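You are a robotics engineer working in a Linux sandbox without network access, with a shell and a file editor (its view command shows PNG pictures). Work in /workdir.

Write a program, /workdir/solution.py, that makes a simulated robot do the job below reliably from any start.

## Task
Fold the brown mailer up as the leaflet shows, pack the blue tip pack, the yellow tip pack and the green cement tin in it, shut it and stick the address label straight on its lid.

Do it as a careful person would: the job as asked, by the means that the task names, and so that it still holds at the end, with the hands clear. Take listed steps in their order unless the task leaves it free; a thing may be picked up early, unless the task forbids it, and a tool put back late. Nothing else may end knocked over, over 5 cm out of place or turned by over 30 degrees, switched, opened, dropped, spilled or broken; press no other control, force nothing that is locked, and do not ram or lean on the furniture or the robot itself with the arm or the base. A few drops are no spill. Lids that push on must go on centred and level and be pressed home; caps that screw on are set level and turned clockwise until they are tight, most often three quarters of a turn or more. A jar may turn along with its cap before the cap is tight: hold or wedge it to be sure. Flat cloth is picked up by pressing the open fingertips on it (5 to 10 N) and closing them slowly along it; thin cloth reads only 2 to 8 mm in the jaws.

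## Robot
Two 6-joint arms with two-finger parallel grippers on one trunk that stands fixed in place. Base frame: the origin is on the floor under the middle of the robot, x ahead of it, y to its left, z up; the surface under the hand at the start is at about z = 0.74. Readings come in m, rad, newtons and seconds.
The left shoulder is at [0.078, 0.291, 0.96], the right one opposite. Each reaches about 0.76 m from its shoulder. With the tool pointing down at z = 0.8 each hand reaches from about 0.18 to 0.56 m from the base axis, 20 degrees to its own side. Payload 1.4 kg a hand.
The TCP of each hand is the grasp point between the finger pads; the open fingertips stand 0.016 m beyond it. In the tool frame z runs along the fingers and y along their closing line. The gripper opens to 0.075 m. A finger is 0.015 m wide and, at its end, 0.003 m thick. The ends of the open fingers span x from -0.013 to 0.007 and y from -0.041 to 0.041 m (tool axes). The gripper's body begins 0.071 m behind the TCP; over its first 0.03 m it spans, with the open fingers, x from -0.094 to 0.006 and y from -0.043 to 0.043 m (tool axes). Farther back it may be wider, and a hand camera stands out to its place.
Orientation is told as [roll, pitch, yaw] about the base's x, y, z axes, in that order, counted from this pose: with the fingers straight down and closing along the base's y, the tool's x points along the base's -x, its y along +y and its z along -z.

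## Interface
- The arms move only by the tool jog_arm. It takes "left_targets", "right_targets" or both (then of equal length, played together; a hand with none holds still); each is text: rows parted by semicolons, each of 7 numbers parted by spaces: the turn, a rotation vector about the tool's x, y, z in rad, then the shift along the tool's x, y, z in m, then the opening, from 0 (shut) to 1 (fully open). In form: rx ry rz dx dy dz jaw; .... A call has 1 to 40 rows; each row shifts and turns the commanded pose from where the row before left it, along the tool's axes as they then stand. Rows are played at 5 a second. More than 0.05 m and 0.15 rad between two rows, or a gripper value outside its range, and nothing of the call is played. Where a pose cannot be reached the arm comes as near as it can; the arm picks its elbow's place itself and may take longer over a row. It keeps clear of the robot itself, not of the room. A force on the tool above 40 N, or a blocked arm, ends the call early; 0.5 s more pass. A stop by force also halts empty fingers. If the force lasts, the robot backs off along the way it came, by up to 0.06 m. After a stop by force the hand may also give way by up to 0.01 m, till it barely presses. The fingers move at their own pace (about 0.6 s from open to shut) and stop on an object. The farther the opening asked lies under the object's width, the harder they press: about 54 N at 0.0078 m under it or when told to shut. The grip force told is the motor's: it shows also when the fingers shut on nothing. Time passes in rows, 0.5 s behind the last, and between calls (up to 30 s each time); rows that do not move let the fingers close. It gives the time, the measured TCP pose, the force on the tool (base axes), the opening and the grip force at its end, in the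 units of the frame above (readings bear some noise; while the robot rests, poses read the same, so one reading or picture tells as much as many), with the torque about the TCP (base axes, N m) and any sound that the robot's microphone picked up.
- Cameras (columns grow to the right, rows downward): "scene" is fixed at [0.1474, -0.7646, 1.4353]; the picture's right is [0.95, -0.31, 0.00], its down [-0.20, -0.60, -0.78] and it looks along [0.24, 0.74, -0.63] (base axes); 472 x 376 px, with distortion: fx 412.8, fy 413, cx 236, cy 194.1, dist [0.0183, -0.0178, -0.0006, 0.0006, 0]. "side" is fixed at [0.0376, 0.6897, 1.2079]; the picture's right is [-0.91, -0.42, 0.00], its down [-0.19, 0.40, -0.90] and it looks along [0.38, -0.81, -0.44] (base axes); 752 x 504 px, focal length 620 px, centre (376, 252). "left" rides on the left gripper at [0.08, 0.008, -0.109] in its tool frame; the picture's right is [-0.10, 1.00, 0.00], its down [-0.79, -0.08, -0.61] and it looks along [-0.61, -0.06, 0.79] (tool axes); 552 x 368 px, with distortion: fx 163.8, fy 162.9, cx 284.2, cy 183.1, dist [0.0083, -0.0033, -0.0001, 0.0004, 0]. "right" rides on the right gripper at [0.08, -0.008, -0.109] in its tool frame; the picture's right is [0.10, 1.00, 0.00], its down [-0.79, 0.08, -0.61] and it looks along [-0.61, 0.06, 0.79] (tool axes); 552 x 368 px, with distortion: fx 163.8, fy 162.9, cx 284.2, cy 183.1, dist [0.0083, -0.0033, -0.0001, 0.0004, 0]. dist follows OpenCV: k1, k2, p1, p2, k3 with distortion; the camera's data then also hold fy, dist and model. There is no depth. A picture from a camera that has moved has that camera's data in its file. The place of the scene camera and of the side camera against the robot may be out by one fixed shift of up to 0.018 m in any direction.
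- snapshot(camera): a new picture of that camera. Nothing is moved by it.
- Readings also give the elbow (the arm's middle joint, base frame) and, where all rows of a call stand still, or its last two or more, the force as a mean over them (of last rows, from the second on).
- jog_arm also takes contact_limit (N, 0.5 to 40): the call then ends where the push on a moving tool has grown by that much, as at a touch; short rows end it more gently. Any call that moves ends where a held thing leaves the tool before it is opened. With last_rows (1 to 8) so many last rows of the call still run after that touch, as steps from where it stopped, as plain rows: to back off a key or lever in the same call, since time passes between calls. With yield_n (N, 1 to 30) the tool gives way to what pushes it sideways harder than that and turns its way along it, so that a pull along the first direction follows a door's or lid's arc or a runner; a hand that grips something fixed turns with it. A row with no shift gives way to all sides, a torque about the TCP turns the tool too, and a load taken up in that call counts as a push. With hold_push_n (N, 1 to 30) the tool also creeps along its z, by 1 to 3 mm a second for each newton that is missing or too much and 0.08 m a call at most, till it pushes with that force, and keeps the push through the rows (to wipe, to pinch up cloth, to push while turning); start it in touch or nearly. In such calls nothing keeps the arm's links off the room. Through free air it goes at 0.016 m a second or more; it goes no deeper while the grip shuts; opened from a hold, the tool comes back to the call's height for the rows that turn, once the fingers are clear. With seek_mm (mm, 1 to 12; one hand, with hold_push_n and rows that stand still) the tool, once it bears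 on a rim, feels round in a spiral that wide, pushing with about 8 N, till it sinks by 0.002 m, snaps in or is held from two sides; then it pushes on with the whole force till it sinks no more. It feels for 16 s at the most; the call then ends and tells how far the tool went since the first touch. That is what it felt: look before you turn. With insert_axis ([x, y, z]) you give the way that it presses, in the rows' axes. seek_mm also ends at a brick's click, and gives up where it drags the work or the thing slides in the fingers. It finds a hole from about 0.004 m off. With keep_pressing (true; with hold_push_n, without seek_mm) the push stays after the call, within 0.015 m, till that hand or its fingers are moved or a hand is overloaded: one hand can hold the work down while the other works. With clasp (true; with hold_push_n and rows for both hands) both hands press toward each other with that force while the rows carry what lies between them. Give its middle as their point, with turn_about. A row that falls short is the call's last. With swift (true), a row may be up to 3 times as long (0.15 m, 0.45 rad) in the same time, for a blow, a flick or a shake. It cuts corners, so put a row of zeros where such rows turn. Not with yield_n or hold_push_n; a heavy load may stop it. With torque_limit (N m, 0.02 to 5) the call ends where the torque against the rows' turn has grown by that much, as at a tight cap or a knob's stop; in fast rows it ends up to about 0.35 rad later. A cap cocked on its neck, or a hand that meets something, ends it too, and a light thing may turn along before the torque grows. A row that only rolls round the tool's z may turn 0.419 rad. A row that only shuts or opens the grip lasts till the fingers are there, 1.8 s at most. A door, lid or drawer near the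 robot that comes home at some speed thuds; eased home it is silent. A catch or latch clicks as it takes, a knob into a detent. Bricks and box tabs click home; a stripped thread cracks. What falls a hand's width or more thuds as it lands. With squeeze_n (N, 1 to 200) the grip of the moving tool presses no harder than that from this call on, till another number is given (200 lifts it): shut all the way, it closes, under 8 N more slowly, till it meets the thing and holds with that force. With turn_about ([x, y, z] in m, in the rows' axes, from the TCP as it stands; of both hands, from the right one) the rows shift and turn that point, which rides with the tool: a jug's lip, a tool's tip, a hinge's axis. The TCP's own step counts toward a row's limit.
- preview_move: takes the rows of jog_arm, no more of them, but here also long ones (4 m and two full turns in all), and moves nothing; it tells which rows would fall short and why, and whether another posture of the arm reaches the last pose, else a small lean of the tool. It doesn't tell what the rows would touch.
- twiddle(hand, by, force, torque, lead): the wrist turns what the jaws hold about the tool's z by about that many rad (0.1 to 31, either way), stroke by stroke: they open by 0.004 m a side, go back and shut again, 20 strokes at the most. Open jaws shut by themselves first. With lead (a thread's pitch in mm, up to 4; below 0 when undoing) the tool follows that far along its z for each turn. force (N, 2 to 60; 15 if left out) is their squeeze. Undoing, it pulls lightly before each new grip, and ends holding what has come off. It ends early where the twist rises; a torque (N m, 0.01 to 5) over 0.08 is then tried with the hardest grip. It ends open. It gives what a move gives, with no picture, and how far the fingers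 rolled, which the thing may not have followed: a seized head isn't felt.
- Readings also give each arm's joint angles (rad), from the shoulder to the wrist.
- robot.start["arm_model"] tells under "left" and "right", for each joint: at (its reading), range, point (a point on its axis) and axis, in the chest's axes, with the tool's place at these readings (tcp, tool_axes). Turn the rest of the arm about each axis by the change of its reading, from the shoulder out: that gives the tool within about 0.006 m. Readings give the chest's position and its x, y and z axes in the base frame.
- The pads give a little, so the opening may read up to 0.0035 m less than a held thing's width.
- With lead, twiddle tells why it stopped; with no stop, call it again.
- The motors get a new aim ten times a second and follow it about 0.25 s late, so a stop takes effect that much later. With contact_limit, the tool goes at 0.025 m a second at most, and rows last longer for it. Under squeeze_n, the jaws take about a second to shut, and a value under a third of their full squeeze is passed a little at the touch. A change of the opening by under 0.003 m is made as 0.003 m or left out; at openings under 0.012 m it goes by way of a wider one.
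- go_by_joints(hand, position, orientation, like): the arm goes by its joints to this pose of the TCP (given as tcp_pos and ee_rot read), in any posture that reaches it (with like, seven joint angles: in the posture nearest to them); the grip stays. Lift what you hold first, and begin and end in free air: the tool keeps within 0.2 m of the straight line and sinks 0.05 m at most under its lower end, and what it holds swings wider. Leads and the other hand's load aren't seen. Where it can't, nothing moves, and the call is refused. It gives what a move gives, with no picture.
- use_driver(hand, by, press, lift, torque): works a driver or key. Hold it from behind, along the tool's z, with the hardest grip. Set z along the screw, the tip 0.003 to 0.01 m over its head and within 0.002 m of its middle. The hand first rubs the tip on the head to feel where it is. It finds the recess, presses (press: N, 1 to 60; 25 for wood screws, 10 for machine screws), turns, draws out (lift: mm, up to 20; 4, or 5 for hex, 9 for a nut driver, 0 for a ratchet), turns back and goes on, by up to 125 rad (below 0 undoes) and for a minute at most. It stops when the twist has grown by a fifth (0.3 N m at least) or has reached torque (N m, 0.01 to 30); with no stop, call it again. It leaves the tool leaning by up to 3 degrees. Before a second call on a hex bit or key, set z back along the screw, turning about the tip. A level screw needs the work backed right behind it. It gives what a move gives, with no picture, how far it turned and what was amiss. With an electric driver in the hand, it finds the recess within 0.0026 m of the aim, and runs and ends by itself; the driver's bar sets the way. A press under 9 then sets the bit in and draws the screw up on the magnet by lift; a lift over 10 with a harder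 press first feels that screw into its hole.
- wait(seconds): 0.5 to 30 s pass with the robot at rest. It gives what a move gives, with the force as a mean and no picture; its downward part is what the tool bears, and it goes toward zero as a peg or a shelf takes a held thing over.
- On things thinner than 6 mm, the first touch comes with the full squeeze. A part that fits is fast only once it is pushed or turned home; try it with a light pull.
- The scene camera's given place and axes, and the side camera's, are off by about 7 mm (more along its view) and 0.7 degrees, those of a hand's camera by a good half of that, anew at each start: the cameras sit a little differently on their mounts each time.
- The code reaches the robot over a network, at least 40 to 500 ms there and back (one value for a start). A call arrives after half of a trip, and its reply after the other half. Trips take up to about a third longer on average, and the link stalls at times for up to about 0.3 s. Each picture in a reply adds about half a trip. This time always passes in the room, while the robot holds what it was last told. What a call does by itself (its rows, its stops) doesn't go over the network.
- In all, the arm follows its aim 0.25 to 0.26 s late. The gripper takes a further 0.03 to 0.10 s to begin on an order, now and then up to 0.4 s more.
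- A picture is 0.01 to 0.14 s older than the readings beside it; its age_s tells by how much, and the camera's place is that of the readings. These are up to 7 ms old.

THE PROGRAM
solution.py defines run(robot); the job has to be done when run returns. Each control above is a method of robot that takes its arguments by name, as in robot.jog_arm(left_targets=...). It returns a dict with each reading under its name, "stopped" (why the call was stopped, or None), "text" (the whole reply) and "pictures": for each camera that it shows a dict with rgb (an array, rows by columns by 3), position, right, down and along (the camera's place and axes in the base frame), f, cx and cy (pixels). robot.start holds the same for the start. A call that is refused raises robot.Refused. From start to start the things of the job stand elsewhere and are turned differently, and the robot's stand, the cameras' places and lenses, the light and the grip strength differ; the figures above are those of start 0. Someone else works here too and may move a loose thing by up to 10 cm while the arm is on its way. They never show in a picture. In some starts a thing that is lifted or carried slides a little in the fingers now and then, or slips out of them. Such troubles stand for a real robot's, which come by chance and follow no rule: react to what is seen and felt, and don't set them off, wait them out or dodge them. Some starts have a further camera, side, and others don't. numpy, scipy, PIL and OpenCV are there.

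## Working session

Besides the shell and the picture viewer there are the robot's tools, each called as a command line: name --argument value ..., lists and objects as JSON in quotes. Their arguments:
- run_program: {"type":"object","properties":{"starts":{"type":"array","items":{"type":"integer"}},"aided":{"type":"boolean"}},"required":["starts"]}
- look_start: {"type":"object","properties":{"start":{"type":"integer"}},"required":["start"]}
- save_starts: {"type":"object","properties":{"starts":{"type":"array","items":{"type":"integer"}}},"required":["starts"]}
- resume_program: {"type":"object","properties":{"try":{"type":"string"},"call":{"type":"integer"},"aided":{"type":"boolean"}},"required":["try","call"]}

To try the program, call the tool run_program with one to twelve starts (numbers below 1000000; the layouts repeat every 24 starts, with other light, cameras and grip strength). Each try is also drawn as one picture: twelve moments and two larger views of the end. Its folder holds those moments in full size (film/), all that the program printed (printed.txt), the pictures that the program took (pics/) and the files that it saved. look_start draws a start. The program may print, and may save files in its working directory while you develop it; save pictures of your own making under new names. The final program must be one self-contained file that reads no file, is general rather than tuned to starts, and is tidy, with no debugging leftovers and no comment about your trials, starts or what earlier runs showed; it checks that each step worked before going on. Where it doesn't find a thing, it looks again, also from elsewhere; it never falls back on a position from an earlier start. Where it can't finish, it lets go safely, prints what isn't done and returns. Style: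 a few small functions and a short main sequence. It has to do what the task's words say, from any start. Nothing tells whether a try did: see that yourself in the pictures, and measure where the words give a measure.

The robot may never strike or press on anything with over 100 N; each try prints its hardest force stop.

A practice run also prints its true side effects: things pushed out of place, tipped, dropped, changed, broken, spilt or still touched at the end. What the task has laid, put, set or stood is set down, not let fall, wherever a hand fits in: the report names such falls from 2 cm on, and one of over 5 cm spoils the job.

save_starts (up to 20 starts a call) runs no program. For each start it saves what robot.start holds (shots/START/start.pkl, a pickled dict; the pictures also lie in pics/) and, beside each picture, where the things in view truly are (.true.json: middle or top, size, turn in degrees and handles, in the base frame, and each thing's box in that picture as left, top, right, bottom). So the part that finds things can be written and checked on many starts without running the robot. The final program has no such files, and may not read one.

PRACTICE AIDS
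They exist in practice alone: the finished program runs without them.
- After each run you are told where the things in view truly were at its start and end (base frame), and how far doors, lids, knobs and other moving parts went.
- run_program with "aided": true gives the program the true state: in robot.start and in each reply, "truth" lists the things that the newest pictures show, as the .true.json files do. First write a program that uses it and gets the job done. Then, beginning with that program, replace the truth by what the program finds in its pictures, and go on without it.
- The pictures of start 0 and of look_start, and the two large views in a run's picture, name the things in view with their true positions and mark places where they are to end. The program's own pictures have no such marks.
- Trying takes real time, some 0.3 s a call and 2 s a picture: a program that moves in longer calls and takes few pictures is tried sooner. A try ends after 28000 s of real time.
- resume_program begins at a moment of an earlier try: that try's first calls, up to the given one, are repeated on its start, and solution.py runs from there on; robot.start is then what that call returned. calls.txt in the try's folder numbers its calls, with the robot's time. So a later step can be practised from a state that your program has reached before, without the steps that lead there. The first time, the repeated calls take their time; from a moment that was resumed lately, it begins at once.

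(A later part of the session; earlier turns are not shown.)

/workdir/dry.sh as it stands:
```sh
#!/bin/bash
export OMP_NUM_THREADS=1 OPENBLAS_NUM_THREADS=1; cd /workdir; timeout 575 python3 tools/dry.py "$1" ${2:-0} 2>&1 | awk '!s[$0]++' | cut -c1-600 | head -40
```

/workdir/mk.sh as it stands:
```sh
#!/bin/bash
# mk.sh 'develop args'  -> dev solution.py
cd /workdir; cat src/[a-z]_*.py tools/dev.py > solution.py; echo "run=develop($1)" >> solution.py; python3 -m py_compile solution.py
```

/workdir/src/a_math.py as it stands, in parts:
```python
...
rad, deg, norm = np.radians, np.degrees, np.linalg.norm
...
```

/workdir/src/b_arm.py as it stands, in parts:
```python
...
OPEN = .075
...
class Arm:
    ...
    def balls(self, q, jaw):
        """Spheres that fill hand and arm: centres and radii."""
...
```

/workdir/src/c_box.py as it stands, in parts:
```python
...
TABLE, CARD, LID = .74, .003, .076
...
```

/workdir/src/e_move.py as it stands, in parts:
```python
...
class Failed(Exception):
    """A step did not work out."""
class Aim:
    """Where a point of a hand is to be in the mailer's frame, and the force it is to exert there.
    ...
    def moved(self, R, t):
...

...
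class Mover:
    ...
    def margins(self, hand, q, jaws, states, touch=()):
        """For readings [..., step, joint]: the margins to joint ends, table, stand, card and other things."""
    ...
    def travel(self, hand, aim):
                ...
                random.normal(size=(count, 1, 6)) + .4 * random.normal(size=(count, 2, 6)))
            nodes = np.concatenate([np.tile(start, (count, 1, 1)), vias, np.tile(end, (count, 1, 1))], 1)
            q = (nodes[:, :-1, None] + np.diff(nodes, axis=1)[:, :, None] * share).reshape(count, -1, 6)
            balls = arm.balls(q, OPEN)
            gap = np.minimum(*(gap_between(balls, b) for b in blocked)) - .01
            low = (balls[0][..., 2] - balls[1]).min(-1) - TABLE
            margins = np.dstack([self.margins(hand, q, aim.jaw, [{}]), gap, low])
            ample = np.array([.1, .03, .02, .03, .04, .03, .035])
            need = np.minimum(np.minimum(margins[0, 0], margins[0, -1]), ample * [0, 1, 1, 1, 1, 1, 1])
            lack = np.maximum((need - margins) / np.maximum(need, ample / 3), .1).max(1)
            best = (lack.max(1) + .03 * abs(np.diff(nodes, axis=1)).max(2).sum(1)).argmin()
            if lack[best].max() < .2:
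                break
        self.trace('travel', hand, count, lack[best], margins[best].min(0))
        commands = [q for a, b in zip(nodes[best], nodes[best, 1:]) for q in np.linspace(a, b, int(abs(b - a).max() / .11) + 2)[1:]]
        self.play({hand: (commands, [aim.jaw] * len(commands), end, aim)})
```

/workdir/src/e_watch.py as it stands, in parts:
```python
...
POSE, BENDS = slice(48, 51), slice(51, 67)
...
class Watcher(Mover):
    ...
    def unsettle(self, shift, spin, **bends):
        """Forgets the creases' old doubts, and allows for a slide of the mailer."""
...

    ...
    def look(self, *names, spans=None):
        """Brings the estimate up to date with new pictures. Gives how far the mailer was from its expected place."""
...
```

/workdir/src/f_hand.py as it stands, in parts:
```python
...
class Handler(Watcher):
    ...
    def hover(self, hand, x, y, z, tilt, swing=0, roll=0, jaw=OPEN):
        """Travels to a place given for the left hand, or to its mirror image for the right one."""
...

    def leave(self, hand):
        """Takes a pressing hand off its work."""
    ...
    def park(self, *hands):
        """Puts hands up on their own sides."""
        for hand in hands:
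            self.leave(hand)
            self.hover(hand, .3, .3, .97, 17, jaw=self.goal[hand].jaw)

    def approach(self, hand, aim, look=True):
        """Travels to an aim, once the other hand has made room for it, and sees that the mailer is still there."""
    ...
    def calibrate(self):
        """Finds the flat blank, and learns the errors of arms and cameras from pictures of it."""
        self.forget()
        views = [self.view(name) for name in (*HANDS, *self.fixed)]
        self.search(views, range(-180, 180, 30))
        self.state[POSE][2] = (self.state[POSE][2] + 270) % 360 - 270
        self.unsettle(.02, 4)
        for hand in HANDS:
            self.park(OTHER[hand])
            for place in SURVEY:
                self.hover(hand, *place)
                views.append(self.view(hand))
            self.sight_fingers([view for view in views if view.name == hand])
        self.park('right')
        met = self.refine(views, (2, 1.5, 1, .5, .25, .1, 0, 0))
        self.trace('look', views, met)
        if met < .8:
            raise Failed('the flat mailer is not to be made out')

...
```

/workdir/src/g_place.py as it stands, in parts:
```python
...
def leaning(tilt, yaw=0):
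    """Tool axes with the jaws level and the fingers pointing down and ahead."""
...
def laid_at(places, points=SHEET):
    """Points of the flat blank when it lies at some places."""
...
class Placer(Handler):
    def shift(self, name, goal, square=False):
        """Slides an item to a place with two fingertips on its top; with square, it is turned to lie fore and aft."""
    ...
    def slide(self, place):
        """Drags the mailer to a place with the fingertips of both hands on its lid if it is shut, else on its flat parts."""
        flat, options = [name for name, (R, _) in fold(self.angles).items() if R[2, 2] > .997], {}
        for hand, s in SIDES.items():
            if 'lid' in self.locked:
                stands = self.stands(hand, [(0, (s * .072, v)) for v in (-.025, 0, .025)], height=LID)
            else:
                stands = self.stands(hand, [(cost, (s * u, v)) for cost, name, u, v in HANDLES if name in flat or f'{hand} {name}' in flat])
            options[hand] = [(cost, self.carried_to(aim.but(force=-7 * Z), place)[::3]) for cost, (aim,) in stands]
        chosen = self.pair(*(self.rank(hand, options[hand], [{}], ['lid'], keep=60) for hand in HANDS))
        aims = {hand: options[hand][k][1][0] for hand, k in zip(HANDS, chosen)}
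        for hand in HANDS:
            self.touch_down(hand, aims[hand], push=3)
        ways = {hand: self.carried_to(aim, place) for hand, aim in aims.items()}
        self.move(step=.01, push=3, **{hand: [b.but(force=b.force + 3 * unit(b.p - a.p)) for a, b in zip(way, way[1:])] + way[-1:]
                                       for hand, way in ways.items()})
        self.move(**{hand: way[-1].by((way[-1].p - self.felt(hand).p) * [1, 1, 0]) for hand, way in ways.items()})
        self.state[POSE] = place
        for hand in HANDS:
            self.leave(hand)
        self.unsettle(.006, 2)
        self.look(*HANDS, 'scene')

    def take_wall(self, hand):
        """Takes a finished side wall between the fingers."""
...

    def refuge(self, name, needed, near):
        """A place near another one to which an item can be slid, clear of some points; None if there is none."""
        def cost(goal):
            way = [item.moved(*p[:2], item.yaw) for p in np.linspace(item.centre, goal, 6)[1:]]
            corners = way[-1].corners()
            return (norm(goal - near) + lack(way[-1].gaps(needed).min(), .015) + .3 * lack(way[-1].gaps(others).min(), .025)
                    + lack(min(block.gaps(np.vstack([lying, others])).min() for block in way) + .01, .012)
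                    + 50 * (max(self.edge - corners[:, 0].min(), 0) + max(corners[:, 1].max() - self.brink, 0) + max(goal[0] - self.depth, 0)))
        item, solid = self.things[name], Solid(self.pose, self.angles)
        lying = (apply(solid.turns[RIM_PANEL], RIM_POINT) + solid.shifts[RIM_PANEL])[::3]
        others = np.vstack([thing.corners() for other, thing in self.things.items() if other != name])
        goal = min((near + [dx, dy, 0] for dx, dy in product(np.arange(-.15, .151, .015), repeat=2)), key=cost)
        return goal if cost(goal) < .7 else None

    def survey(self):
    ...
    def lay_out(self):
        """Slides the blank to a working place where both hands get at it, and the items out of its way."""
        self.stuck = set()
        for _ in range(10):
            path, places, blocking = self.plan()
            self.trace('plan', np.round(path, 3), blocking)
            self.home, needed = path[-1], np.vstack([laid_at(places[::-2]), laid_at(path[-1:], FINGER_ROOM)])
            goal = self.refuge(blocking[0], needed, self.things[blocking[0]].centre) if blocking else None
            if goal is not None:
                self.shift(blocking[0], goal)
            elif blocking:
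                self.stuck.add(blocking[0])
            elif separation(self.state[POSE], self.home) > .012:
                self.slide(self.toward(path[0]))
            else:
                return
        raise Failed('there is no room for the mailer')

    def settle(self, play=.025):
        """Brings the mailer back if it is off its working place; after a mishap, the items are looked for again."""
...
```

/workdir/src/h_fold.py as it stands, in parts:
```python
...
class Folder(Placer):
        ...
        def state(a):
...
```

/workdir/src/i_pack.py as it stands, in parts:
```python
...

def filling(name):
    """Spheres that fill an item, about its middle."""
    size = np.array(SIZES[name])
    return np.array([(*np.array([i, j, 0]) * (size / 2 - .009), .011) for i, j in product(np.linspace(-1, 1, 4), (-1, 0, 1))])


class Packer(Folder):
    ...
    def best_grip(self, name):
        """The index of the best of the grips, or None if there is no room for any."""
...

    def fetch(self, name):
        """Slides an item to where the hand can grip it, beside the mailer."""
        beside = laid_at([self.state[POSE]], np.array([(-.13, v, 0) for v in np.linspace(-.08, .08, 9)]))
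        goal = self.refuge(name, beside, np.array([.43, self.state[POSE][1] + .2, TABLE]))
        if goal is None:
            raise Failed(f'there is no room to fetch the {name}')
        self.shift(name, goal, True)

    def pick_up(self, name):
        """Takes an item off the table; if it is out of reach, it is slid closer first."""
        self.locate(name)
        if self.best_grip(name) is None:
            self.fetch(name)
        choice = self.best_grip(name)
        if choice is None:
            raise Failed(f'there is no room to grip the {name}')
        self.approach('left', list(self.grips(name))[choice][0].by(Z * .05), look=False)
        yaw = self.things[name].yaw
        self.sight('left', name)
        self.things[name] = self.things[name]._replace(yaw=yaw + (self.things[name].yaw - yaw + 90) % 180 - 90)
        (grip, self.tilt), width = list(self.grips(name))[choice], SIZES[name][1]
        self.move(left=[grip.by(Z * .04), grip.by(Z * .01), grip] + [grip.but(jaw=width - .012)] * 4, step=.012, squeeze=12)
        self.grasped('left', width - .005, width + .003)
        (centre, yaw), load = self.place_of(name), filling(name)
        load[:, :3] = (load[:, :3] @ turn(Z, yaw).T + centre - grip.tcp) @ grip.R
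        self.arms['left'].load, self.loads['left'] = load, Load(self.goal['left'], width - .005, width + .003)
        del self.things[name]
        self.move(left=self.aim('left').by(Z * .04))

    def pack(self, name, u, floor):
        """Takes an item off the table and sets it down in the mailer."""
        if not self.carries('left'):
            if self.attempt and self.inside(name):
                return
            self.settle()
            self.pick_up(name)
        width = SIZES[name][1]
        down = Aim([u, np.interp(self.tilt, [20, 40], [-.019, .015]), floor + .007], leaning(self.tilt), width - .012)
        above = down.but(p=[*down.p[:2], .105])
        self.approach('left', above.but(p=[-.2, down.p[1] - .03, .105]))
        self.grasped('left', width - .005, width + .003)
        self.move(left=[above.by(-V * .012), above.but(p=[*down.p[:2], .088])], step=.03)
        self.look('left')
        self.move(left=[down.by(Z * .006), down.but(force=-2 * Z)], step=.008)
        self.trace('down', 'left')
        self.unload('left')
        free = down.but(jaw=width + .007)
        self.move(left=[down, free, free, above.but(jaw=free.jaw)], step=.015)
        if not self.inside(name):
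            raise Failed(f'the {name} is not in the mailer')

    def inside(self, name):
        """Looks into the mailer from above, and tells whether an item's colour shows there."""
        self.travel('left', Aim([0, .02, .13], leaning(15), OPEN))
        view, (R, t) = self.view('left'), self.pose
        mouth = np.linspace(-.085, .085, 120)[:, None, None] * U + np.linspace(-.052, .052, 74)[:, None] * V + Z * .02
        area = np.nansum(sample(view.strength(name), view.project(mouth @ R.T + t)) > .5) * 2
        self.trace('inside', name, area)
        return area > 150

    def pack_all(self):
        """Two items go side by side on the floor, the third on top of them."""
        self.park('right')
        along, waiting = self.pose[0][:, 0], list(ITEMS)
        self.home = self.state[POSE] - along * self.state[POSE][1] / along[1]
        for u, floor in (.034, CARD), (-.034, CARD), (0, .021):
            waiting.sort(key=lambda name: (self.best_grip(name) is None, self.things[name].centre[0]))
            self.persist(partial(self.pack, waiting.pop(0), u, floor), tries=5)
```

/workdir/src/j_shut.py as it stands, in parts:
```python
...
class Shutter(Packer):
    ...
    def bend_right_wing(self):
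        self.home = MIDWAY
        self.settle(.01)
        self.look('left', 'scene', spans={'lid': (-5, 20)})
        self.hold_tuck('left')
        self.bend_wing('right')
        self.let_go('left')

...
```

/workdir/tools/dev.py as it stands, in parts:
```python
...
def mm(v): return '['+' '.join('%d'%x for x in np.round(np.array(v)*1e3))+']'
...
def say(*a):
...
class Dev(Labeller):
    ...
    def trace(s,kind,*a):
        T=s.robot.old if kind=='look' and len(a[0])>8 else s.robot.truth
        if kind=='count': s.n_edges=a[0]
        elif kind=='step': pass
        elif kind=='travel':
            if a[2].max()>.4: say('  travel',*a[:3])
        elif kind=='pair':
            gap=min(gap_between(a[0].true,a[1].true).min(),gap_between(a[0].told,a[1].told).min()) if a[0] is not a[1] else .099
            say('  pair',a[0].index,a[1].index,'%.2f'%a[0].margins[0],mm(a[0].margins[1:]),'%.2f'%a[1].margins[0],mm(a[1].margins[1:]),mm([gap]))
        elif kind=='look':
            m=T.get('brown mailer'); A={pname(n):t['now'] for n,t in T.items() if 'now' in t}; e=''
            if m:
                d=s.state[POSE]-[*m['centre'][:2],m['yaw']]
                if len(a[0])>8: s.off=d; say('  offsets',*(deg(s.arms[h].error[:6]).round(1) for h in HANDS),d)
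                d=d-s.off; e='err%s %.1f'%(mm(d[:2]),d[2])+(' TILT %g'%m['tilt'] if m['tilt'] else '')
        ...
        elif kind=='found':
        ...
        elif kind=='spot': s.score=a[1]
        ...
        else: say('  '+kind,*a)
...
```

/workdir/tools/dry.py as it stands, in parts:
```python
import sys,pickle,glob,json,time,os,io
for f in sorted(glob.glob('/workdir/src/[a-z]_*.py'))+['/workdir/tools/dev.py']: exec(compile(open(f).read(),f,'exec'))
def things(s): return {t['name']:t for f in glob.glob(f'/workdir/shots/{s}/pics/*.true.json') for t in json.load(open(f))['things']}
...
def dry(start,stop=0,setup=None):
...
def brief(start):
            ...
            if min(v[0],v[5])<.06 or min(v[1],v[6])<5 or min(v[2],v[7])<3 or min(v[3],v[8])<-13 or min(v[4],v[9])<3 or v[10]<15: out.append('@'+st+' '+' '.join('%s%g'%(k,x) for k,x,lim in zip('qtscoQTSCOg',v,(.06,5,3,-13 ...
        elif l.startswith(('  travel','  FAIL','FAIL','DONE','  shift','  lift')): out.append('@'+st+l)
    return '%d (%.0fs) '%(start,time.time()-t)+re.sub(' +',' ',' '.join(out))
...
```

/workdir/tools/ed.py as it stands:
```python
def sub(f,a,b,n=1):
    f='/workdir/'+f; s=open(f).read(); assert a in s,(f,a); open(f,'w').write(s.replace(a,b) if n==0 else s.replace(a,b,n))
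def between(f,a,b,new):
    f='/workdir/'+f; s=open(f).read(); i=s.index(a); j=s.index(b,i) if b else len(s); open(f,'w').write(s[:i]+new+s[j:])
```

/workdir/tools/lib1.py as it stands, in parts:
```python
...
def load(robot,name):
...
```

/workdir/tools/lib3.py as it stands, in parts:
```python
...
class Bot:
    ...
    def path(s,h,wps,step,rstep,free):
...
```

resume_program --try "090_start11" --call 282 --aided true

```text
start 11: the program ran to its end; ended at 617 s after 94 calls; force stops 0; side effects: black tip pack is still touched; picture: runs/092_start11/film.png
truly, at the start (base frame, m): brown mailer middle [0.421, -0.001, 0.741], turned -98.0 degrees; blue tip pack middle [0.369, 0.274, 0.749], turned -116.0 degrees; brown mailer inside top [0.425, -0.001, 0.743], turned -98.0 degrees; yellow tip pack middle [0.551, 0.285, 0.749], turned 166.0 degrees; green cement tin middle [0.632, 0.184, 0.748], turned 66.0 degrees; address label middle [0.54, -0.367, 0.815], turned -99.0 degrees; brown mailer right front ear middle [0.313, -0.107, 0.741], turned to -0.0 degrees (shut 90.0, open 0.0); brown mailer right outer wall middle [0.402, -0.135, 0.741], turned to -0.0 degrees (shut 90.0, open 0.0); brown mailer right wall top middle [0.396, -0.174, 0.741], turned to 0.0 degrees (shut 90.0, open 0.0); brown mailer right inner wall middle [0.391, -0.213, 0.741], turned to 0.0 degrees (shut 90.0, open 0.0); brown mailer front wall middle [0.329, 0.012, 0.741], turned to -0.0 degrees (shut 90.0, open 0.0); brown mailer right back ear middle [0.495, -0.133, 0.741], turned to 0.0 degrees (shut 90.0, open 0.0); brown mailer back wall middle [0.513, -0.014, 0.741], turned to -0.0 degrees (shut 90.0, open 0.0); brown mailer left front ear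 middle [0.347, 0.131, 0.741], turned to -0.0 degrees (shut 90.0, open 0.0); brown mailer right lid wing middle [0.587, -0.139, 0.741], turned to 0.0 degrees (shut 90.0, open 0.0); brown mailer left outer wall middle [0.439, 0.133, 0.741], turned to -0.0 degrees (shut 90.0, open 0.0)
truly, at the end (base frame, m): brown mailer middle [0.418, 0.0, 0.741], turned -89.0 degrees; blue tip pack middle [0.396, 0.071, 0.844], turned -179.0 degrees; yellow tip pack middle [0.551, 0.285, 0.749], turned 166.0 degrees; green cement tin middle [0.632, 0.184, 0.748], turned 66.0 degrees; address label middle [0.54, -0.367, 0.815], turned -99.0 degrees; brown mailer left wall top middle [0.417, 0.095, 0.815], turned to 89.4 degrees (shut 90.0, open 0.0); brown mailer left front ear middle [0.385, 0.095, 0.777], turned to 89.5 degrees (shut 90.0, open 0.0); brown mailer right wall top middle [0.42, -0.095, 0.815], turned to 88.7 degrees (shut 90.0, open 0.0); brown mailer left inner wall middle [0.417, 0.091, 0.779], turned to 90.0 degrees (shut 90.0, open 0.0); brown mailer left outer wall middle [0.416, 0.099, 0.778], turned to 89.6 degrees (shut 90.0, open 0.0); brown mailer right front ear middle [0.389, -0.096, 0.777], turned to 89.5 degrees (shut 90.0, open 0.0); brown mailer left lid wing middle [0.472, 0.115, 0.869], turned to 0.1 degrees (shut 90.0, open 0.0); brown mailer front wall middle [0.361, -0.001, 0.778], turned to 89.3 degrees (shut 90.0, open 0.0); brown mailer right inner wall middle [0.42, -0.091, 0.779], turned to 90.8 degrees (shut 90.0, open 0.0); brown mailer right outer wall middle [0.42, -0.098, 0.778], turned to 89.6 degrees (shut 90.0, open 0.0); brown mailer lid middle [0.474, 0.001, 0.869], turned to -0.0 degrees (shut 90.0, open 0.0)
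truly, parts that move: brown mailer right front ear turns from 90 (shut) to 0 (open) degrees: -0 at the start, -0 to 90 on the way, 89.5 at the end; brown mailer right outer wall turns from 90 (shut) to 0 (open) degrees: -0 at the start, -0 to 90.4 on the way, 89.6 at the end; brown mailer right wall top turns from 90 (shut) to 0 (open) degrees: 0 at the start, -0.6 to 91.1 on the way, 88.7 at the end; brown mailer right inner wall turns from 90 (shut) to 0 (open) degrees: 0 at the start, 0 to 139.6 on the way, 90.8 at the end; brown mailer front wall turns from 90 (shut) to 0 (open) degrees: -0 at the start, -0 to 89.3 on the way, 89.3 at the end; brown mailer right back ear turns from 90 (shut) to 0 (open) degrees: 0 at the start, 0 to 90.4 on the way, 89.5 at the end; brown mailer back wall turns from 90 (shut) to 0 (open) degrees: -0 at the start, -0 to 90.5 on the way, 90.5 at the end; brown mailer left front ear turns from 90 (shut) to 0 (open) degrees: -0 at the start, -0 to 108.6 on the way, 89.5 at the end
FAILED at stage 13 a move was cut short: out of reach
```

```bash
cd /workdir && tail -n +14 runs/092_start11/log.txt
```

```text
  both 299 l [-95 22 72] d[3 2 2] F[0 0 -13] w45.2
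  look 303 rsS q0.81 n367 [406 -40] -90.5 err[-7 -3] -0.5 FR88 lo33(34) ro32(33)
  pair 5 0 0.62 [41 64 3 94] 1.00 [87 167 -4 152] [57]
  look 305 r q0.89 n123 [406 -39] -90.6 err[-7 -2] -0.6 
  NOTE 319 stopped in row 2 (right hand): the held thing left the tool; the commanded pose is now the measured one
  follow 250 r [76 -8 35] d[1 -1 2] F[1 0 -2] w24.9
  pinch 321 r [95 -8 34] d[8 -1 1] F[-1 1 -1] w8.2
  press 323 r [98 -44 68] d[3 -10 -9] F[1 0 -32] w8.6
  NOTE 325 heard: click, click
  press 325 r [98 -44 66] d[2 -10 -11] F[1 0 -31] w9.3
== 12 close_left call 328 t 540.0
  look 330 ls q0.82 n245 [411 -35] -88.5 err[-7 1] -0.5 LI-3
  pair 5 0 0.55 [41 65 3 95] 0.87 [38 80 -11 155] [53]
  look 332 l q0.95 n158 [410 -36] -88.5 err[-8 0] 0.5 
  follow 250 l [-88 -11 21] d[-14 -4 -12] F[-10 2 -4] w26.8
  pinch 347 l [-93 -12 24] d[-6 -5 -9] F[0 -1 3] w8.4
  press 349 l [-92 -47 68] d[2 -13 -9] F[-2 2 -33] w8.7
  NOTE 351 stopped in row 5 (left hand): the held thing left the tool; the commanded pose is now the measured one
  press 352 l [-91 -46 68] d[2 -12 -9] F[-2 1 -32] w8.7
  NOTE 353 heard: click, click
== 13 pack blue tip pack call 357 t 587.9
  look 360 r q0.94 n166 [411 -38] -91.0 err[-8 0] -0.0 LI-0(-0)
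  pinch 361 r [99 -13 46] d[4 -3 -4] F[0 0 1] w8.7
  look 365 rs q0.91 n310 [410 -2] -88.7 err[-8 -2] 0.3 
  found btp 0.18 [361 272] 64 err [-8 -2] -0.4
  found btp 0.29 [364 274] 63 err [-5 0] -0.7
  pinch 372 l [-273 -46 4] d[0 -3 -3] F[0 -1 3] w48.8
  look 375 l q0.97 n202 [410 -3] -89.3 err[-8 -3] -0.3 
  pinch 375 l [-204 -38 99] d[-3 -4 -6] F[0 -1 3] w48.8
  NOTE 376 left hand out of reach, approached as far as the arm can: row 5 (row 5: the arm would meet the other arm; short by 0.016 m and 0.0 rad)
  FAILED 376 a move was cut short: out of reach
GAVE UP
```

```bash
cd /workdir && cat > /tmp/e.py <<'E'
from ed import *
sub('src/g_place.py','''    def refuge(self, name, needed, near):
        """A place near another one to which an item can be slid, clear of some points; None if there is none."""''','''    def refuges(self, name, needed, near):
        """The places near another one to which an item can be slid, clear of some points; the best comes first."""''')
sub('src/g_place.py','''        goal = min((near + [dx, dy, 0] for dx, dy in product(np.arange(-.15, .151, .015), repeat=2)), key=cost)
        return goal if cost(goal) < .7 else None
''','''        goals = near + [(dx, dy, 0) for dx, dy in product(np.arange(-.15, .151, .015), repeat=2)]
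        costs = np.array([cost(goal) for goal in goals])
        return list(goals[costs.argsort()][:(costs < .7).sum()])
''')
sub('src/g_place.py','''            goal = self.refuge(blocking[0], needed, self.things[blocking[0]].centre) if blocking else None
            if goal is not None:
                self.shift(blocking[0], goal)
''','''            goals = blocking and self.refuges(blocking[0], needed, self.things[blocking[0]].centre)
            if goals:
                self.shift(blocking[0], goals[0])
''')
sub('src/g_place.py','''        self.unsettle(.006, 2)
        self.look(hand, 'scene')
''','''        self.unsettle(.006, 2)
        self.look(hand, 'scene')
        self.park(hand)
''')
between('src/i_pack.py','    def fetch(','    def pick_up','''    def fetch(self, name):
        """Slides an item to where the hand can grip it, beside the mailer."""
        item, beside = self.things[name], laid_at([self.state[POSE]], np.linspace([-.13, -.08, 0], [-.13, .08, 0], 9))
        for goal in self.refuges(name, beside, np.array([.39, self.state[POSE][1] + .22, TABLE]))[:40]:
            self.things[name] = item.moved(*goal[:2], 0)
            choice, self.things[name] = self.best_grip(name), item
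            if choice is not None:
                return self.shift(name, goal, True)
        raise Failed(f'there is no room to fetch the {name}')

''')
E
PYTHONPATH=tools python3 /tmp/e.py && ./mk.sh "source='092',stage=12,tries=2" && grep -n "^== 13" runs/092_start11/log.txt; ./dry.sh '[1,3,5,13,19,20,22]' 15
```

```text
34:== 13 pack blue tip pack call 357 t 587.9
1 (35s) @3 shift btp [465 61] [510 196] @15 shift ytp [243 206] [390 220]
3 (26s) @15 FAILED 261 there is no room to fetch the yellow tip pack
5 (38s) @3 shift ytp [422 225] [272 240] @15 shift btp [289 188] [390 220]
13 (32s) @15 shift ytp [682 186] [390 210]
19 (31s) @15 shift ytp [639 159] [390 220]
20 (32s) @15 shift btp [292 292] [390 210]
22 (28s) @3 shift ytp [461 235] [491 250] @15 shift btp [281 234] [390 220]
```

resume_program --try "092_start11" --call 357 --aided true

```text
start 11: the program ran to its end; ended at 590 s after 1 calls; force stops 0; side effects: none; picture: runs/093_start11/film.png
truly, at the start (base frame, m): brown mailer middle [0.421, -0.001, 0.741], turned -98.0 degrees; blue tip pack middle [0.369, 0.274, 0.749], turned -116.0 degrees; brown mailer inside top [0.425, -0.001, 0.743], turned -98.0 degrees; yellow tip pack middle [0.551, 0.285, 0.749], turned 166.0 degrees; green cement tin middle [0.632, 0.184, 0.748], turned 66.0 degrees; address label middle [0.54, -0.367, 0.815], turned -99.0 degrees; brown mailer right front ear middle [0.313, -0.107, 0.741], turned to -0.0 degrees (shut 90.0, open 0.0); brown mailer right outer wall middle [0.402, -0.135, 0.741], turned to -0.0 degrees (shut 90.0, open 0.0); brown mailer right wall top middle [0.396, -0.174, 0.741], turned to 0.0 degrees (shut 90.0, open 0.0); brown mailer right inner wall middle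 [0.391, -0.213, 0.741], turned to 0.0 degrees (shut 90.0, open 0.0); brown mailer front wall middle [0.329, 0.012, 0.741], turned to -0.0 degrees (shut 90.0, open 0.0); brown mailer right back ear middle [0.495, -0.133, 0.741], turned to 0.0 degrees (shut 90.0, open 0.0); brown mailer back wall middle [0.513, -0.014, 0.741], turned to -0.0 degrees (shut 90.0, open 0.0); brown mailer left front ear middle [0.347, 0.131, 0.741], turned to -0.0 degrees (shut 90.0, open 0.0); brown mailer right lid wing middle [0.587, -0.139, 0.741], turned to 0.0 degrees (shut 90.0, open 0.0); brown mailer left outer wall middle [0.439, 0.133, 0.741], turned to -0.0 degrees (shut 90.0, open 0.0)
truly, at the end (base frame, m): brown mailer middle [0.419, -0.038, 0.741], turned -91.0 degrees; blue tip pack middle [0.369, 0.274, 0.749], turned -116.0 degrees; brown mailer inside top [0.423, -0.038, 0.743], turned -91.0 degrees; yellow tip pack middle [0.551, 0.285, 0.749], turned 166.0 degrees; green cement tin middle [0.632, 0.184, 0.748], turned 66.0 degrees; address label middle [0.54, -0.367, 0.815], turned -99.0 degrees; brown mailer left front ear middle [0.389, 0.058, 0.777], turned to 89.5 degrees (shut 90.0, open 0.0); brown mailer left wall top middle [0.421, 0.058, 0.815], turned to 89.4 degrees (shut 90.0, open 0.0); brown mailer left inner wall middle [0.421, 0.054, 0.779], turned to 90.0 degrees (shut 90.0, open 0.0); brown mailer left outer wall middle [0.421, 0.061, 0.778], turned to 89.6 degrees (shut 90.0, open 0.0); brown mailer left back ear middle [0.452, 0.057, 0.776], turned to 89.5 degrees (shut 90.0, open 0.0); brown mailer front wall middle [0.362, -0.037, 0.778], turned to 89.3 degrees (shut 90.0, open 0.0); brown mailer left lid wing middle [0.476, 0.076, 0.869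], turned to 0.1 degrees (shut 90.0, open 0.0); brown mailer lid middle [0.474, -0.039, 0.869], turned to -0.0 degrees (shut 90.0, open 0.0); brown mailer back wall middle [0.475, -0.039, 0.778], turned to 90.5 degrees (shut 90.0, open 0.0); brown mailer tuck flap middle [0.474, -0.039, 0.957], turned to -0.0 degrees (shut 90.0, open 0.0)
truly, parts that move: brown mailer right front ear turns from 90 (shut) to 0 (open) degrees: -0 at the start, -0 to 90 on the way, 89.5 at the end; brown mailer right outer wall turns from 90 (shut) to 0 (open) degrees: -0 at the start, -0 to 90.4 on the way, 89.6 at the end; brown mailer right wall top turns from 90 (shut) to 0 (open) degrees: 0 at the start, -0.6 to 91.1 on the way, 89.9 at the end; brown mailer right inner wall turns from 90 (shut) to 0 (open) degrees: 0 at the start, 0 to 139.6 on the way, 89.6 at the end; brown mailer front wall turns from 90 (shut) to 0 (open) degrees: -0 at the start, -0 to 89.3 on the way, 89.3 at the end; brown mailer right back ear turns from 90 (shut) to 0 (open) degrees: 0 at the start, 0 to 90.4 on the way, 89.5 at the end; brown mailer back wall turns from 90 (shut) to 0 (open) degrees: -0 at the start, -0 to 90.5 on the way, 90.5 at the end; brown mailer left front ear turns from 90 (shut) to 0 (open) degrees: -0 at the start, -0 to 108.6 on the way, 89.5 at the end
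FAILED at stage 12 a move was cut short: out of reach
```

```bash
cd /workdir && cat runs/093_start11/log.txt
```

```text
  NOTE 357 right hand out of reach, approached as far as the arm can: row 6 (row 6: joint 4 at its end (1 is at the shoulder); short by 0.014 m and 0.017 rad)
GAVE UP
```

```bash
cd /workdir && cat > /tmp/e.py <<'E'
from ed import *
sub('src/i_pack.py',"""        self.park('right')
        along, waiting""","        along, waiting")
sub('src/i_pack.py',"""            self.settle()
            self.pick_up""","""            self.settle()
            self.park('right')
            self.pick_up""")
sub('src/g_place.py',"""        self.look(hand, 'scene')
        self.park(hand)
""","""        self.look(hand, 'scene')
""")
sub('src/j_shut.py',"""        self.look('left', 'scene', spans={'lid': (-5, 20)})
""","""        self.park('right')
        self.look('left', 'scene', spans={'lid': (-5, 20)})
""")
sub('src/f_hand.py',"""            self.leave(hand)
            self.hover(hand, .3, .3, .97, 17, jaw=self.goal[hand].jaw)
""","""            self.leave(hand)
            if norm(self.goal[hand].tcp - [.3, .3 * self.arms[hand].side, .97]) > .03:
                self.hover(hand, .3, .3, .97, 17, jaw=self.goal[hand].jaw)
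""")
E
PYTHONPATH=tools python3 /tmp/e.py && ./mk.sh "source='092',stage=12,tries=2" && python3 -c "
import pickle,sys
sys.path.insert(0,'.')
print(pickle.load(open('runs/092_start11/ck12.pkl','rb'))['n'])"
```

```text
356
```

resume_program --try "092_start11" --call 356 --aided true

```text
start 11: the program ran to its end; ended at 658 s after 47 calls; force stops 0; side effects: none; picture: runs/094_start11/film.png
truly, at the start (base frame, m): brown mailer middle [0.421, -0.001, 0.741], turned -98.0 degrees; blue tip pack middle [0.369, 0.274, 0.749], turned -116.0 degrees; brown mailer inside top [0.425, -0.001, 0.743], turned -98.0 degrees; yellow tip pack middle [0.551, 0.285, 0.749], turned 166.0 degrees; green cement tin middle [0.632, 0.184, 0.748], turned 66.0 degrees; address label middle [0.54, -0.367, 0.815], turned -99.0 degrees; brown mailer right front ear middle [0.313, -0.107, 0.741], turned to -0.0 degrees (shut 90.0, open 0.0); brown mailer right outer wall middle [0.402, -0.135, 0.741], turned to -0.0 degrees (shut 90.0, open 0.0); brown mailer right wall top middle [0.396, -0.174, 0.741], turned to 0.0 degrees (shut 90.0, open 0.0); brown mailer right inner wall middle [0.391, -0.213, 0.741], turned to 0.0 degrees (shut 90.0, open 0.0); brown mailer front wall middle [0.329, 0.012, 0.741], turned to -0.0 degrees (shut 90.0, open 0.0); brown mailer right back ear middle [0.495, -0.133, 0.741], turned to 0.0 degrees (shut 90.0, open 0.0); brown mailer back wall middle [0.513, -0.014, 0.741], turned to -0.0 degrees (shut 90.0, open 0.0); brown mailer left front ear middle [0.347, 0.131, 0.741], turned to -0.0 degrees (shut 90.0, open 0.0); brown mailer right lid wing middle [0.587, -0.139, 0.741], turned to 0.0 degrees (shut 90.0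, open 0.0); brown mailer left outer wall middle [0.439, 0.133, 0.741], turned to -0.0 degrees (shut 90.0, open 0.0)
truly, at the end (base frame, m): brown mailer middle [0.531, 0.1, 0.797], turned -38.0 degrees; blue tip pack middle [0.599, 0.132, 0.763], turned 52.0 degrees; brown mailer inside top [0.532, 0.102, 0.793], turned -38.0 degrees; yellow tip pack middle [0.551, 0.285, 0.749], turned 166.0 degrees; address label middle [0.54, -0.367, 0.815], turned -99.0 degrees; brown mailer tuck flap middle [0.667, 0.277, 0.78], turned to -1.0 degrees (shut 90.0, open 0.0); brown mailer lid middle [0.614, 0.208, 0.765], turned to -0.5 degrees (shut 90.0, open 0.0); brown mailer left lid wing middle [0.523, 0.277, 0.765], turned to 0.4 degrees (shut 90.0, open 0.0); brown mailer left wall top middle [0.499, 0.215, 0.811], turned to 89.3 degrees (shut 90.0, open 0.0); brown mailer right lid wing middle [0.704, 0.139, 0.764], turned to -1.3 degrees (shut 90.0, open 0.0); brown mailer right wall top middle [0.65, 0.099, 0.811], turned to 88.7 degrees (shut 90.0, open 0.0); brown mailer front wall middle [0.545, 0.119, 0.859], turned to 90.1 degrees (shut 90.0, open 0.0); brown mailer back wall middle [0.559, 0.137, 0.748], turned to 89.5 degrees (shut 90.0, open 0.0); brown mailer left inner wall middle [0.48, 0.184, 0.804], turned to 90.1 degrees (shut 90.0, open 0.0); brown mailer left outer wall middle [0.474, 0.188, 0.804], turned to 89.6 degrees (shut 90.0, open 0.0); brown mailer left front ear middle [0.472, 0.18, 0.834], turned to 89.5 degrees (shut 90.0, open 0.0)
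truly, parts that move: brown mailer right front ear turns from 90 (shut) to 0 (open) degrees: -0 at the start, -0 to 90 on the way, 89.5 at the end; brown mailer right outer wall turns from 90 (shut) to 0 (open) degrees: -0 at the start, -0 to 90.4 on the way, 89.6 at the end; brown mailer right wall top turns from 90 (shut) to 0 (open) degrees: 0 at the start, -0.6 to 91.1 on the way, 88.7 at the end; brown mailer right inner wall turns from 90 (shut) to 0 (open) degrees: 0 at the start, 0 to 139.6 on the way, 90.8 at the end; brown mailer front wall turns from 90 (shut) to 0 (open) degrees: -0 at the start, -0 to 90.1 on the way, 90.1 at the end; brown mailer right back ear turns from 90 (shut) to 0 (open) degrees: 0 at the start, 0 to 90.4 on the way, 89.5 at the end; brown mailer back wall turns from 90 (shut) to 0 (open) degrees: -0 at the start, -0 to 90.5 on the way, 89.5 at the end; brown mailer left front ear turns from 90 (shut) to 0 (open) degrees: -0 at the start, -0 to 108.6 on the way, 89.5 at the end
Trying again, as the yellow tip pack is not to be seen.
FAILED at stage 14 the mailer has moved
```

```bash
cd /workdir && cat runs/094_start11/log.txt
```

```text
== 13 pack blue tip pack call 356 t 585.3
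  look 359 r q0.96 n163 [412 -40] -91.3 err[-7 -2] -0.3 LI-1(-0)
  pinch 360 r [99 -14 46] d[4 -4 -4] F[0 0 1] w8.7
  look 364 rs q0.91 n320 [411 -3] -88.7 err[-8 -2] 0.3 
  found btp 0.18 [362 272] 63 err [-7 -2] -1.0
  found btp 0.28 [362 273] 64 err [-7 -1] -0.2
  pinch 372 l [-275 -46 4] d[-2 -2 -3] F[1 -1 3] w49.2
  look 375 l q0.98 n199 [412 -4] -89.2 err[-7 -3] -0.2 
  pinch 375 l [-204 -38 99] d[-4 -4 -6] F[0 -1 3] w49.2
  look 377 l q0.96 n157 [412 -1] -88.7 err[-7 0] 0.3 
  down 378 l [32 -9 7] d[-2 -7 -3] F[0 1 -2] w49.2
  inside blue tip pack 544
== 14 pack yellow tip pack call 381 t 624.2
  found ytp 0.39 [545 285] 165 err [-6 0] -0.8
  FAILED 387 the yellow tip pack is not to be seen
  look 393 lrsS q0.09 n805 [605 170] -150.0 err[73 68] -111.0 TILT 78 
  look 397 lrsS q0.09 n814 [585 189] -150.7 err[53 87] -111.7 TILT 78 
  inside yellow tip pack 0
  look 403 lsS q0.12 n410 [550 214] -118.9 err[19 114] -80.9 TILT 79 
  FAILED 403 the mailer has moved
GAVE UP
```

```bash
cd /workdir && tail -n 50 runs/094_start11/calls.txt | cut -c1-70 | awk '{printf "%s | ", $0} END {print ""}' | cut -c1-1800; ls runs/094_start11/film; python3 tools/mont.py v/m.png 3 0.8 $(ls runs/094_start11/pics/*.png | tail -n 21 | head -n 9); ls runs/094_start11/pics/*.png | tail -n 21 | head -n 9 | xargs -n1 basename | tr '\n' ' '
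```

```text
354 579.6 s jog_arm | 355 582.6 s jog_arm | 356 585.3 s jog_arm | 357 587.8 s jog_arm | 358 589.1 s jog_arm | 359 589.2 s snapshot | 360 592.2 s jog_arm | 361 594.3 s jog_arm | 362 596.7 s jog_arm | 363 596.9 s snapshot | 364 597.1 s snapshot | 365 599.4 s jog_arm | 366 599.5 s snapshot | 367 599.7 s snapshot | 368 600.0 s snapshot | 369 603.5 s jog_arm | 370 603.7 s snapshot | 371 603.9 s snapshot | 372 608.8 s jog_arm | 373 609.9 s jog_arm | 374 612.5 s jog_arm | 375 612.7 s snapshot | 376 615.3 s jog_arm | 377 615.4 s snapshot | 378 618.5 s jog_arm | 379 621.4 s jog_arm | 380 624.2 s jog_arm | 381 624.3 s snapshot | 382 624.6 s snapshot | 383 624.8 s snapshot | 384 625.0 s snapshot | 385 632.0 s jog_arm | 386 632.1 s snapshot | 387 632.3 s snapshot | 388 634.2 s jog_arm | 389 636.3 s jog_arm | 390 636.4 s snapshot | 391 636.6 s snapshot | 392 636.9 s snapshot | 393 637.1 s snapshot | 394 644.2 s snapshot | 395 644.5 s snapshot | 396 644.7 s snapshot | 397 645.0 s snapshot | 398 653.4 s jog_arm | 399 653.5 s snapshot | 400 657.1 s jog_arm | 401 657.3 s snapshot | 402 657.6 s snapshot | 403 657.8 s snapshot | 
00_456s.png
01_481s.png
02_535s.png
03_564s.png
04_594s.png
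05_597s.png
06_604s.png
07_625s.png
08_632s.png
09_637s.png
10_658s.png
11_658s.png
420_scene.png 424_left.png 426_left.png 430_left.png 431_left.png 432_scene.png 433_side.png 435_left.png 436_scene.png 
```

View /workdir/v/m.png

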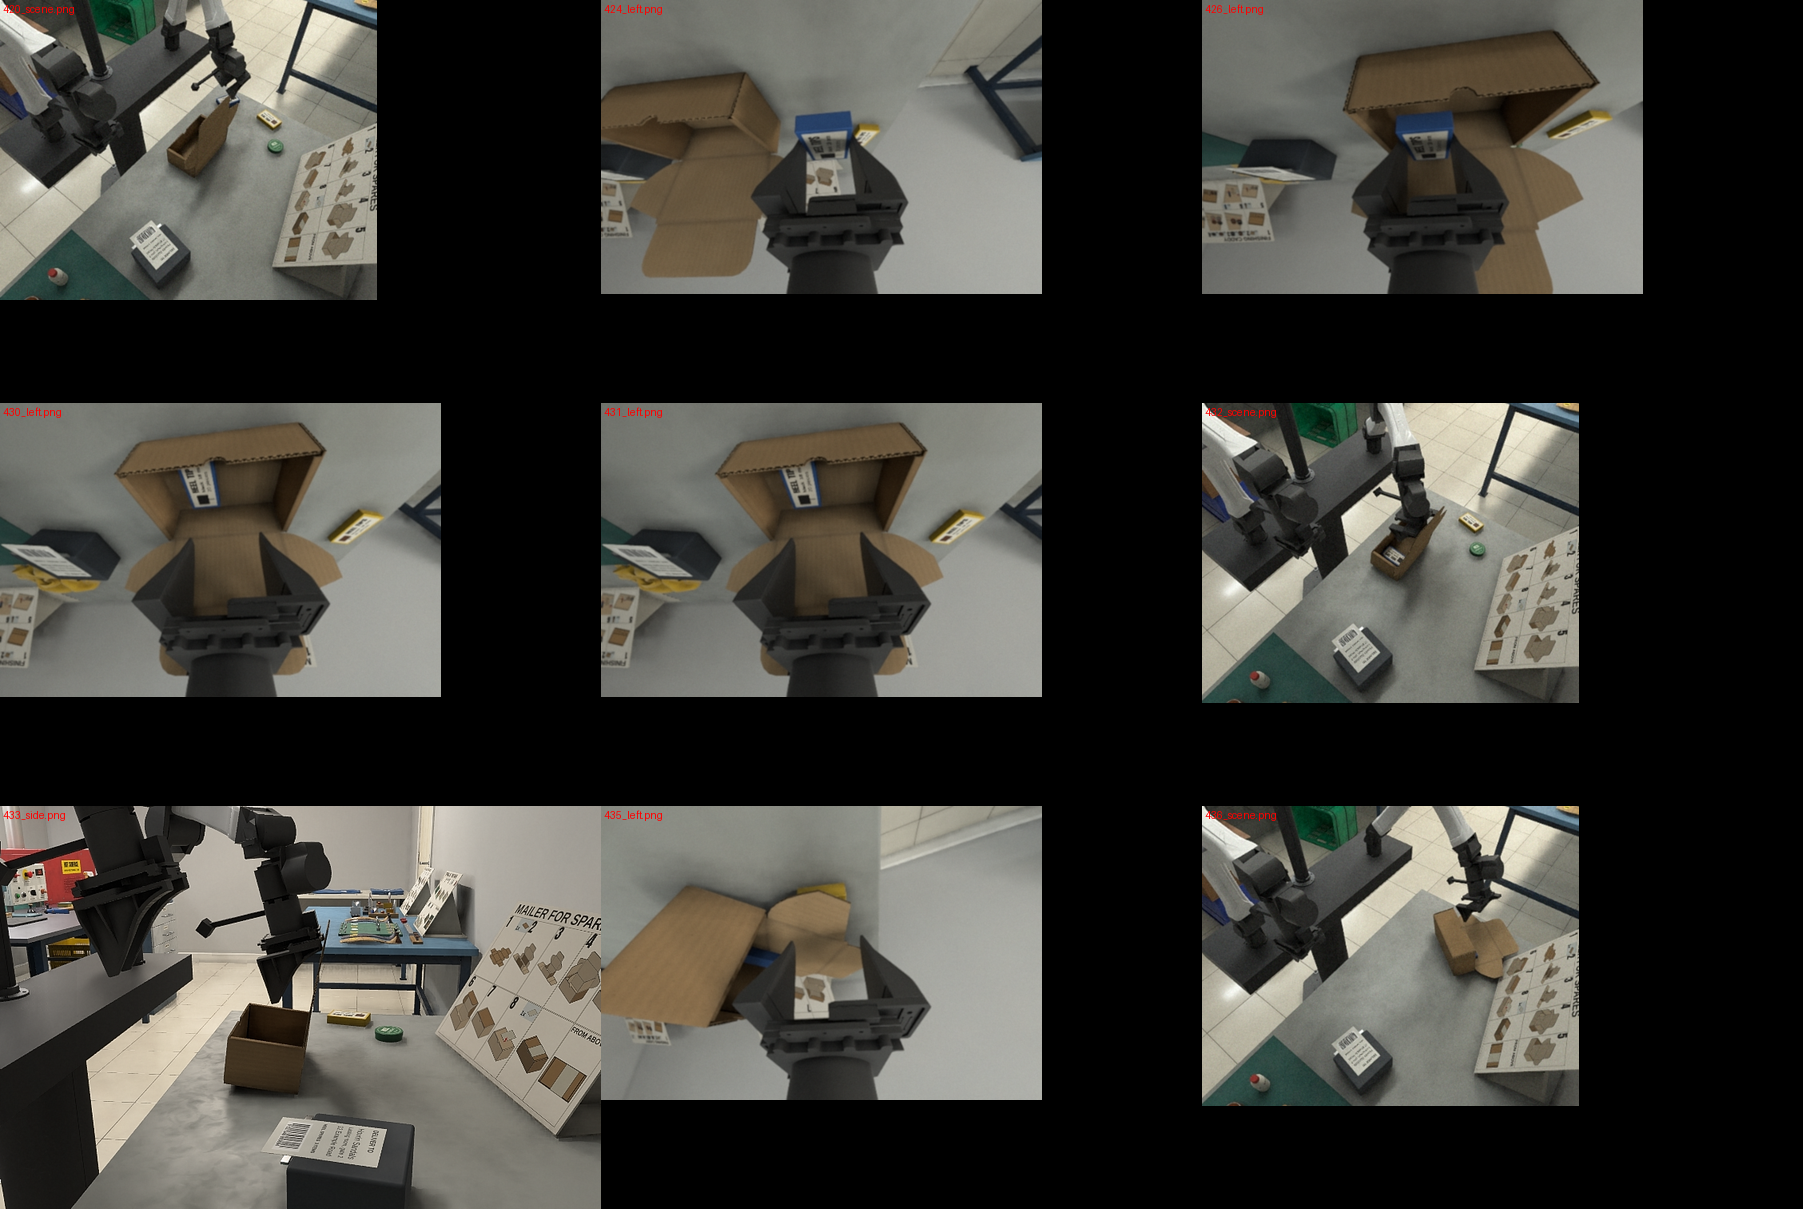

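```bash
cd /workdir && cat > /tmp/e.py <<'E'
from ed import *
sub('src/e_move.py',"""            need = np.minimum(np.minimum(margins[0, 0], margins[0, -1]), ample * [0, 1, 1, 1, 1, 1, 1])
""","""            tips = balls[0][..., :1, :]
            need = np.minimum(*(margins[0, k] + .1 * norm(tips - tips[0, k], axis=-1) for k in (0, -1)))
            need = np.minimum(need, ample * [0, 1, 1, 1, 1, 1, 1])
""")
sub('src/e_move.py',"lack[best], margins[best].min(0))","lack[best], margins[best])")
sub('src/i_pack.py',"Aim([0, .02, .13], leaning(15), OPEN)","PEEK")
sub('src/i_pack.py',"def filling","PEEK = Aim([0, -.015, .13], leaning(28), OPEN)\n\n\ndef filling")
sub('tools/dry.py',"Aim([0, .02, .13], leaning(15), OPEN)","PEEK")
sub('tools/dev.py',"if a[2].max()>.4: say('  travel',*a[:3])","if a[2].max()>.7 or a[3][:,3:5].min()<0: say('  travel',a[0][0],'%.1f'%a[2].max(),'qtscogl'[a[2].argmax()],*(mm(x[3:5]) for x in (a[3][0],a[3].min(0),a[3][-1])))")
sub('tools/dry.py',"'  shift','  lift')","'  shift')")
E
PYTHONPATH=tools python3 /tmp/e.py && ./mk.sh "source='092',stage=12,tries=2" && ./dry.sh '[11,0,7,9]'
```

```text
11 (37s) @21DONE
0 (46s) @3 shift ytp [379 224] [259 239] @3 o0 O0 @21DONE
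7 (32s) @15 shift btp [739 276] [390 210] @21DONE
9 (33s) @11 t-5 c-21 @11 T-5 @14 shift gct [545 124] [390 205] @14 travel l 0.1 q [21 166] [-12 47] [-12 47] @15 shift ytp [672 168] [390 205] @21DONE
```

resume_program --try "092_start11" --call 356 --aided true

```text
start 11: the program ran to its end; ended at 832 s after 156 calls; force stops 0; side effects: none; picture: runs/095_start11/film.png
truly, at the start (base frame, m): brown mailer middle [0.421, -0.001, 0.741], turned -98.0 degrees; blue tip pack middle [0.369, 0.274, 0.749], turned -116.0 degrees; brown mailer inside top [0.425, -0.001, 0.743], turned -98.0 degrees; yellow tip pack middle [0.551, 0.285, 0.749], turned 166.0 degrees; green cement tin middle [0.632, 0.184, 0.748], turned 66.0 degrees; address label middle [0.54, -0.367, 0.815], turned -99.0 degrees; brown mailer right front ear middle [0.313, -0.107, 0.741], turned to -0.0 degrees (shut 90.0, open 0.0); brown mailer right outer wall middle [0.402, -0.135, 0.741], turned to -0.0 degrees (shut 90.0, open 0.0); brown mailer right wall top middle [0.396, -0.174, 0.741], turned to 0.0 degrees (shut 90.0, open 0.0); brown mailer right inner wall middle [0.391, -0.213, 0.741], turned to 0.0 degrees (shut 90.0, open 0.0); brown mailer front wall middle [0.329, 0.012, 0.741], turned to -0.0 degrees (shut 90.0, open 0.0); brown mailer right back ear middle [0.495, -0.133, 0.741], turned to 0.0 degrees (shut 90.0, open 0.0); brown mailer back wall middle [0.513, -0.014, 0.741], turned to -0.0 degrees (shut 90.0, open 0.0); brown mailer left front ear middle [0.347, 0.131, 0.741], turned to -0.0 degrees (shut 90.0, open 0.0); brown mailer right lid wing middle [0.587, -0.139, 0.741], turned to 0.0 degrees (shut 90.0, open 0.0); brown mailer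 left outer wall middle [0.439, 0.133, 0.741], turned to -0.0 degrees (shut 90.0, open 0.0)
truly, at the end (base frame, m): brown mailer middle [0.506, 0.016, 0.741], turned -99.0 degrees; blue tip pack middle [0.488, -0.016, 0.752], turned 171.0 degrees; yellow tip pack middle [0.5, 0.052, 0.752], turned 174.0 degrees; green cement tin middle [0.487, 0.019, 0.769], turned 58.0 degrees; address label middle [0.54, -0.367, 0.815], turned -99.0 degrees; brown mailer right front ear middle [0.461, -0.073, 0.776], turned to 89.5 degrees (shut 90.0, open 0.0); brown mailer right wall top middle [0.491, -0.078, 0.815], turned to 88.4 degrees (shut 90.0, open 0.0); brown mailer right outer wall middle [0.491, -0.081, 0.778], turned to 89.6 degrees (shut 90.0, open 0.0); brown mailer right inner wall middle [0.492, -0.074, 0.779], turned to 91.0 degrees (shut 90.0, open 0.0); brown mailer right lid wing middle [0.489, -0.07, 0.824], turned to 88.6 degrees (shut 90.0, open 0.0); brown mailer front wall middle [0.45, 0.025, 0.778], turned to 90.7 degrees (shut 90.0, open 0.0); brown mailer lid middle [0.517, 0.014, 0.847], turned to 54.2 degrees (shut 90.0, open 0.0); brown mailer tuck flap middle [0.441, 0.026, 0.88], turned to 33.4 degrees (shut 90.0, open 0.0); brown mailer back wall middle [0.561, 0.007, 0.778], turned to 90.0 degrees (shut 90.0, open 0.0); brown mailer left lid wing middle [0.515, 0.103, 0.824], turned to 88.6 degrees (shut 90.0, open 0.0); brown mailer left inner wall middle [0.519, 0.106, 0.779], turned to 90.3 degrees (shut 90.0, open 0.0)
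truly, parts that move: brown mailer right front ear turns from 90 (shut) to 0 (open) degrees: -0 at the start, -0 to 89.8 on the way, 89.5 at the end; brown mailer right outer wall turns from 90 (shut) to 0 (open) degrees: -0 at the start, -0 to 90.2 on the way, 89.6 at the end; brown mailer right wall top turns from 90 (shut) to 0 (open) degrees: 0 at the start, 0 to 89.9 on the way, 88.4 at the end; brown mailer right inner wall turns from 90 (shut) to 0 (open) degrees: 0 at the start, 0 to 91 on the way, 91 at the end; brown mailer front wall turns from 90 (shut) to 0 (open) degrees: -0 at the start, -0 to 91 on the way, 90.7 at the end; brown mailer right back ear turns from 90 (shut) to 0 (open) degrees: 0 at the start, 0 to 0 on the way, 0 at the end; brown mailer back wall turns from 90 (shut) to 0 (open) degrees: -0 at the start, -0 to 91.1 on the way, 90 at the end; brown mailer left front ear turns from 90 (shut) to 0 (open) degrees: -0 at the start, -0 to 89.5 on the way, 89.5 at the end
Trying again, as the green cement tin has moved.
Trying again, as the lid has not stayed shut.
FAILED at stage 18 the right hand missed its grip
```

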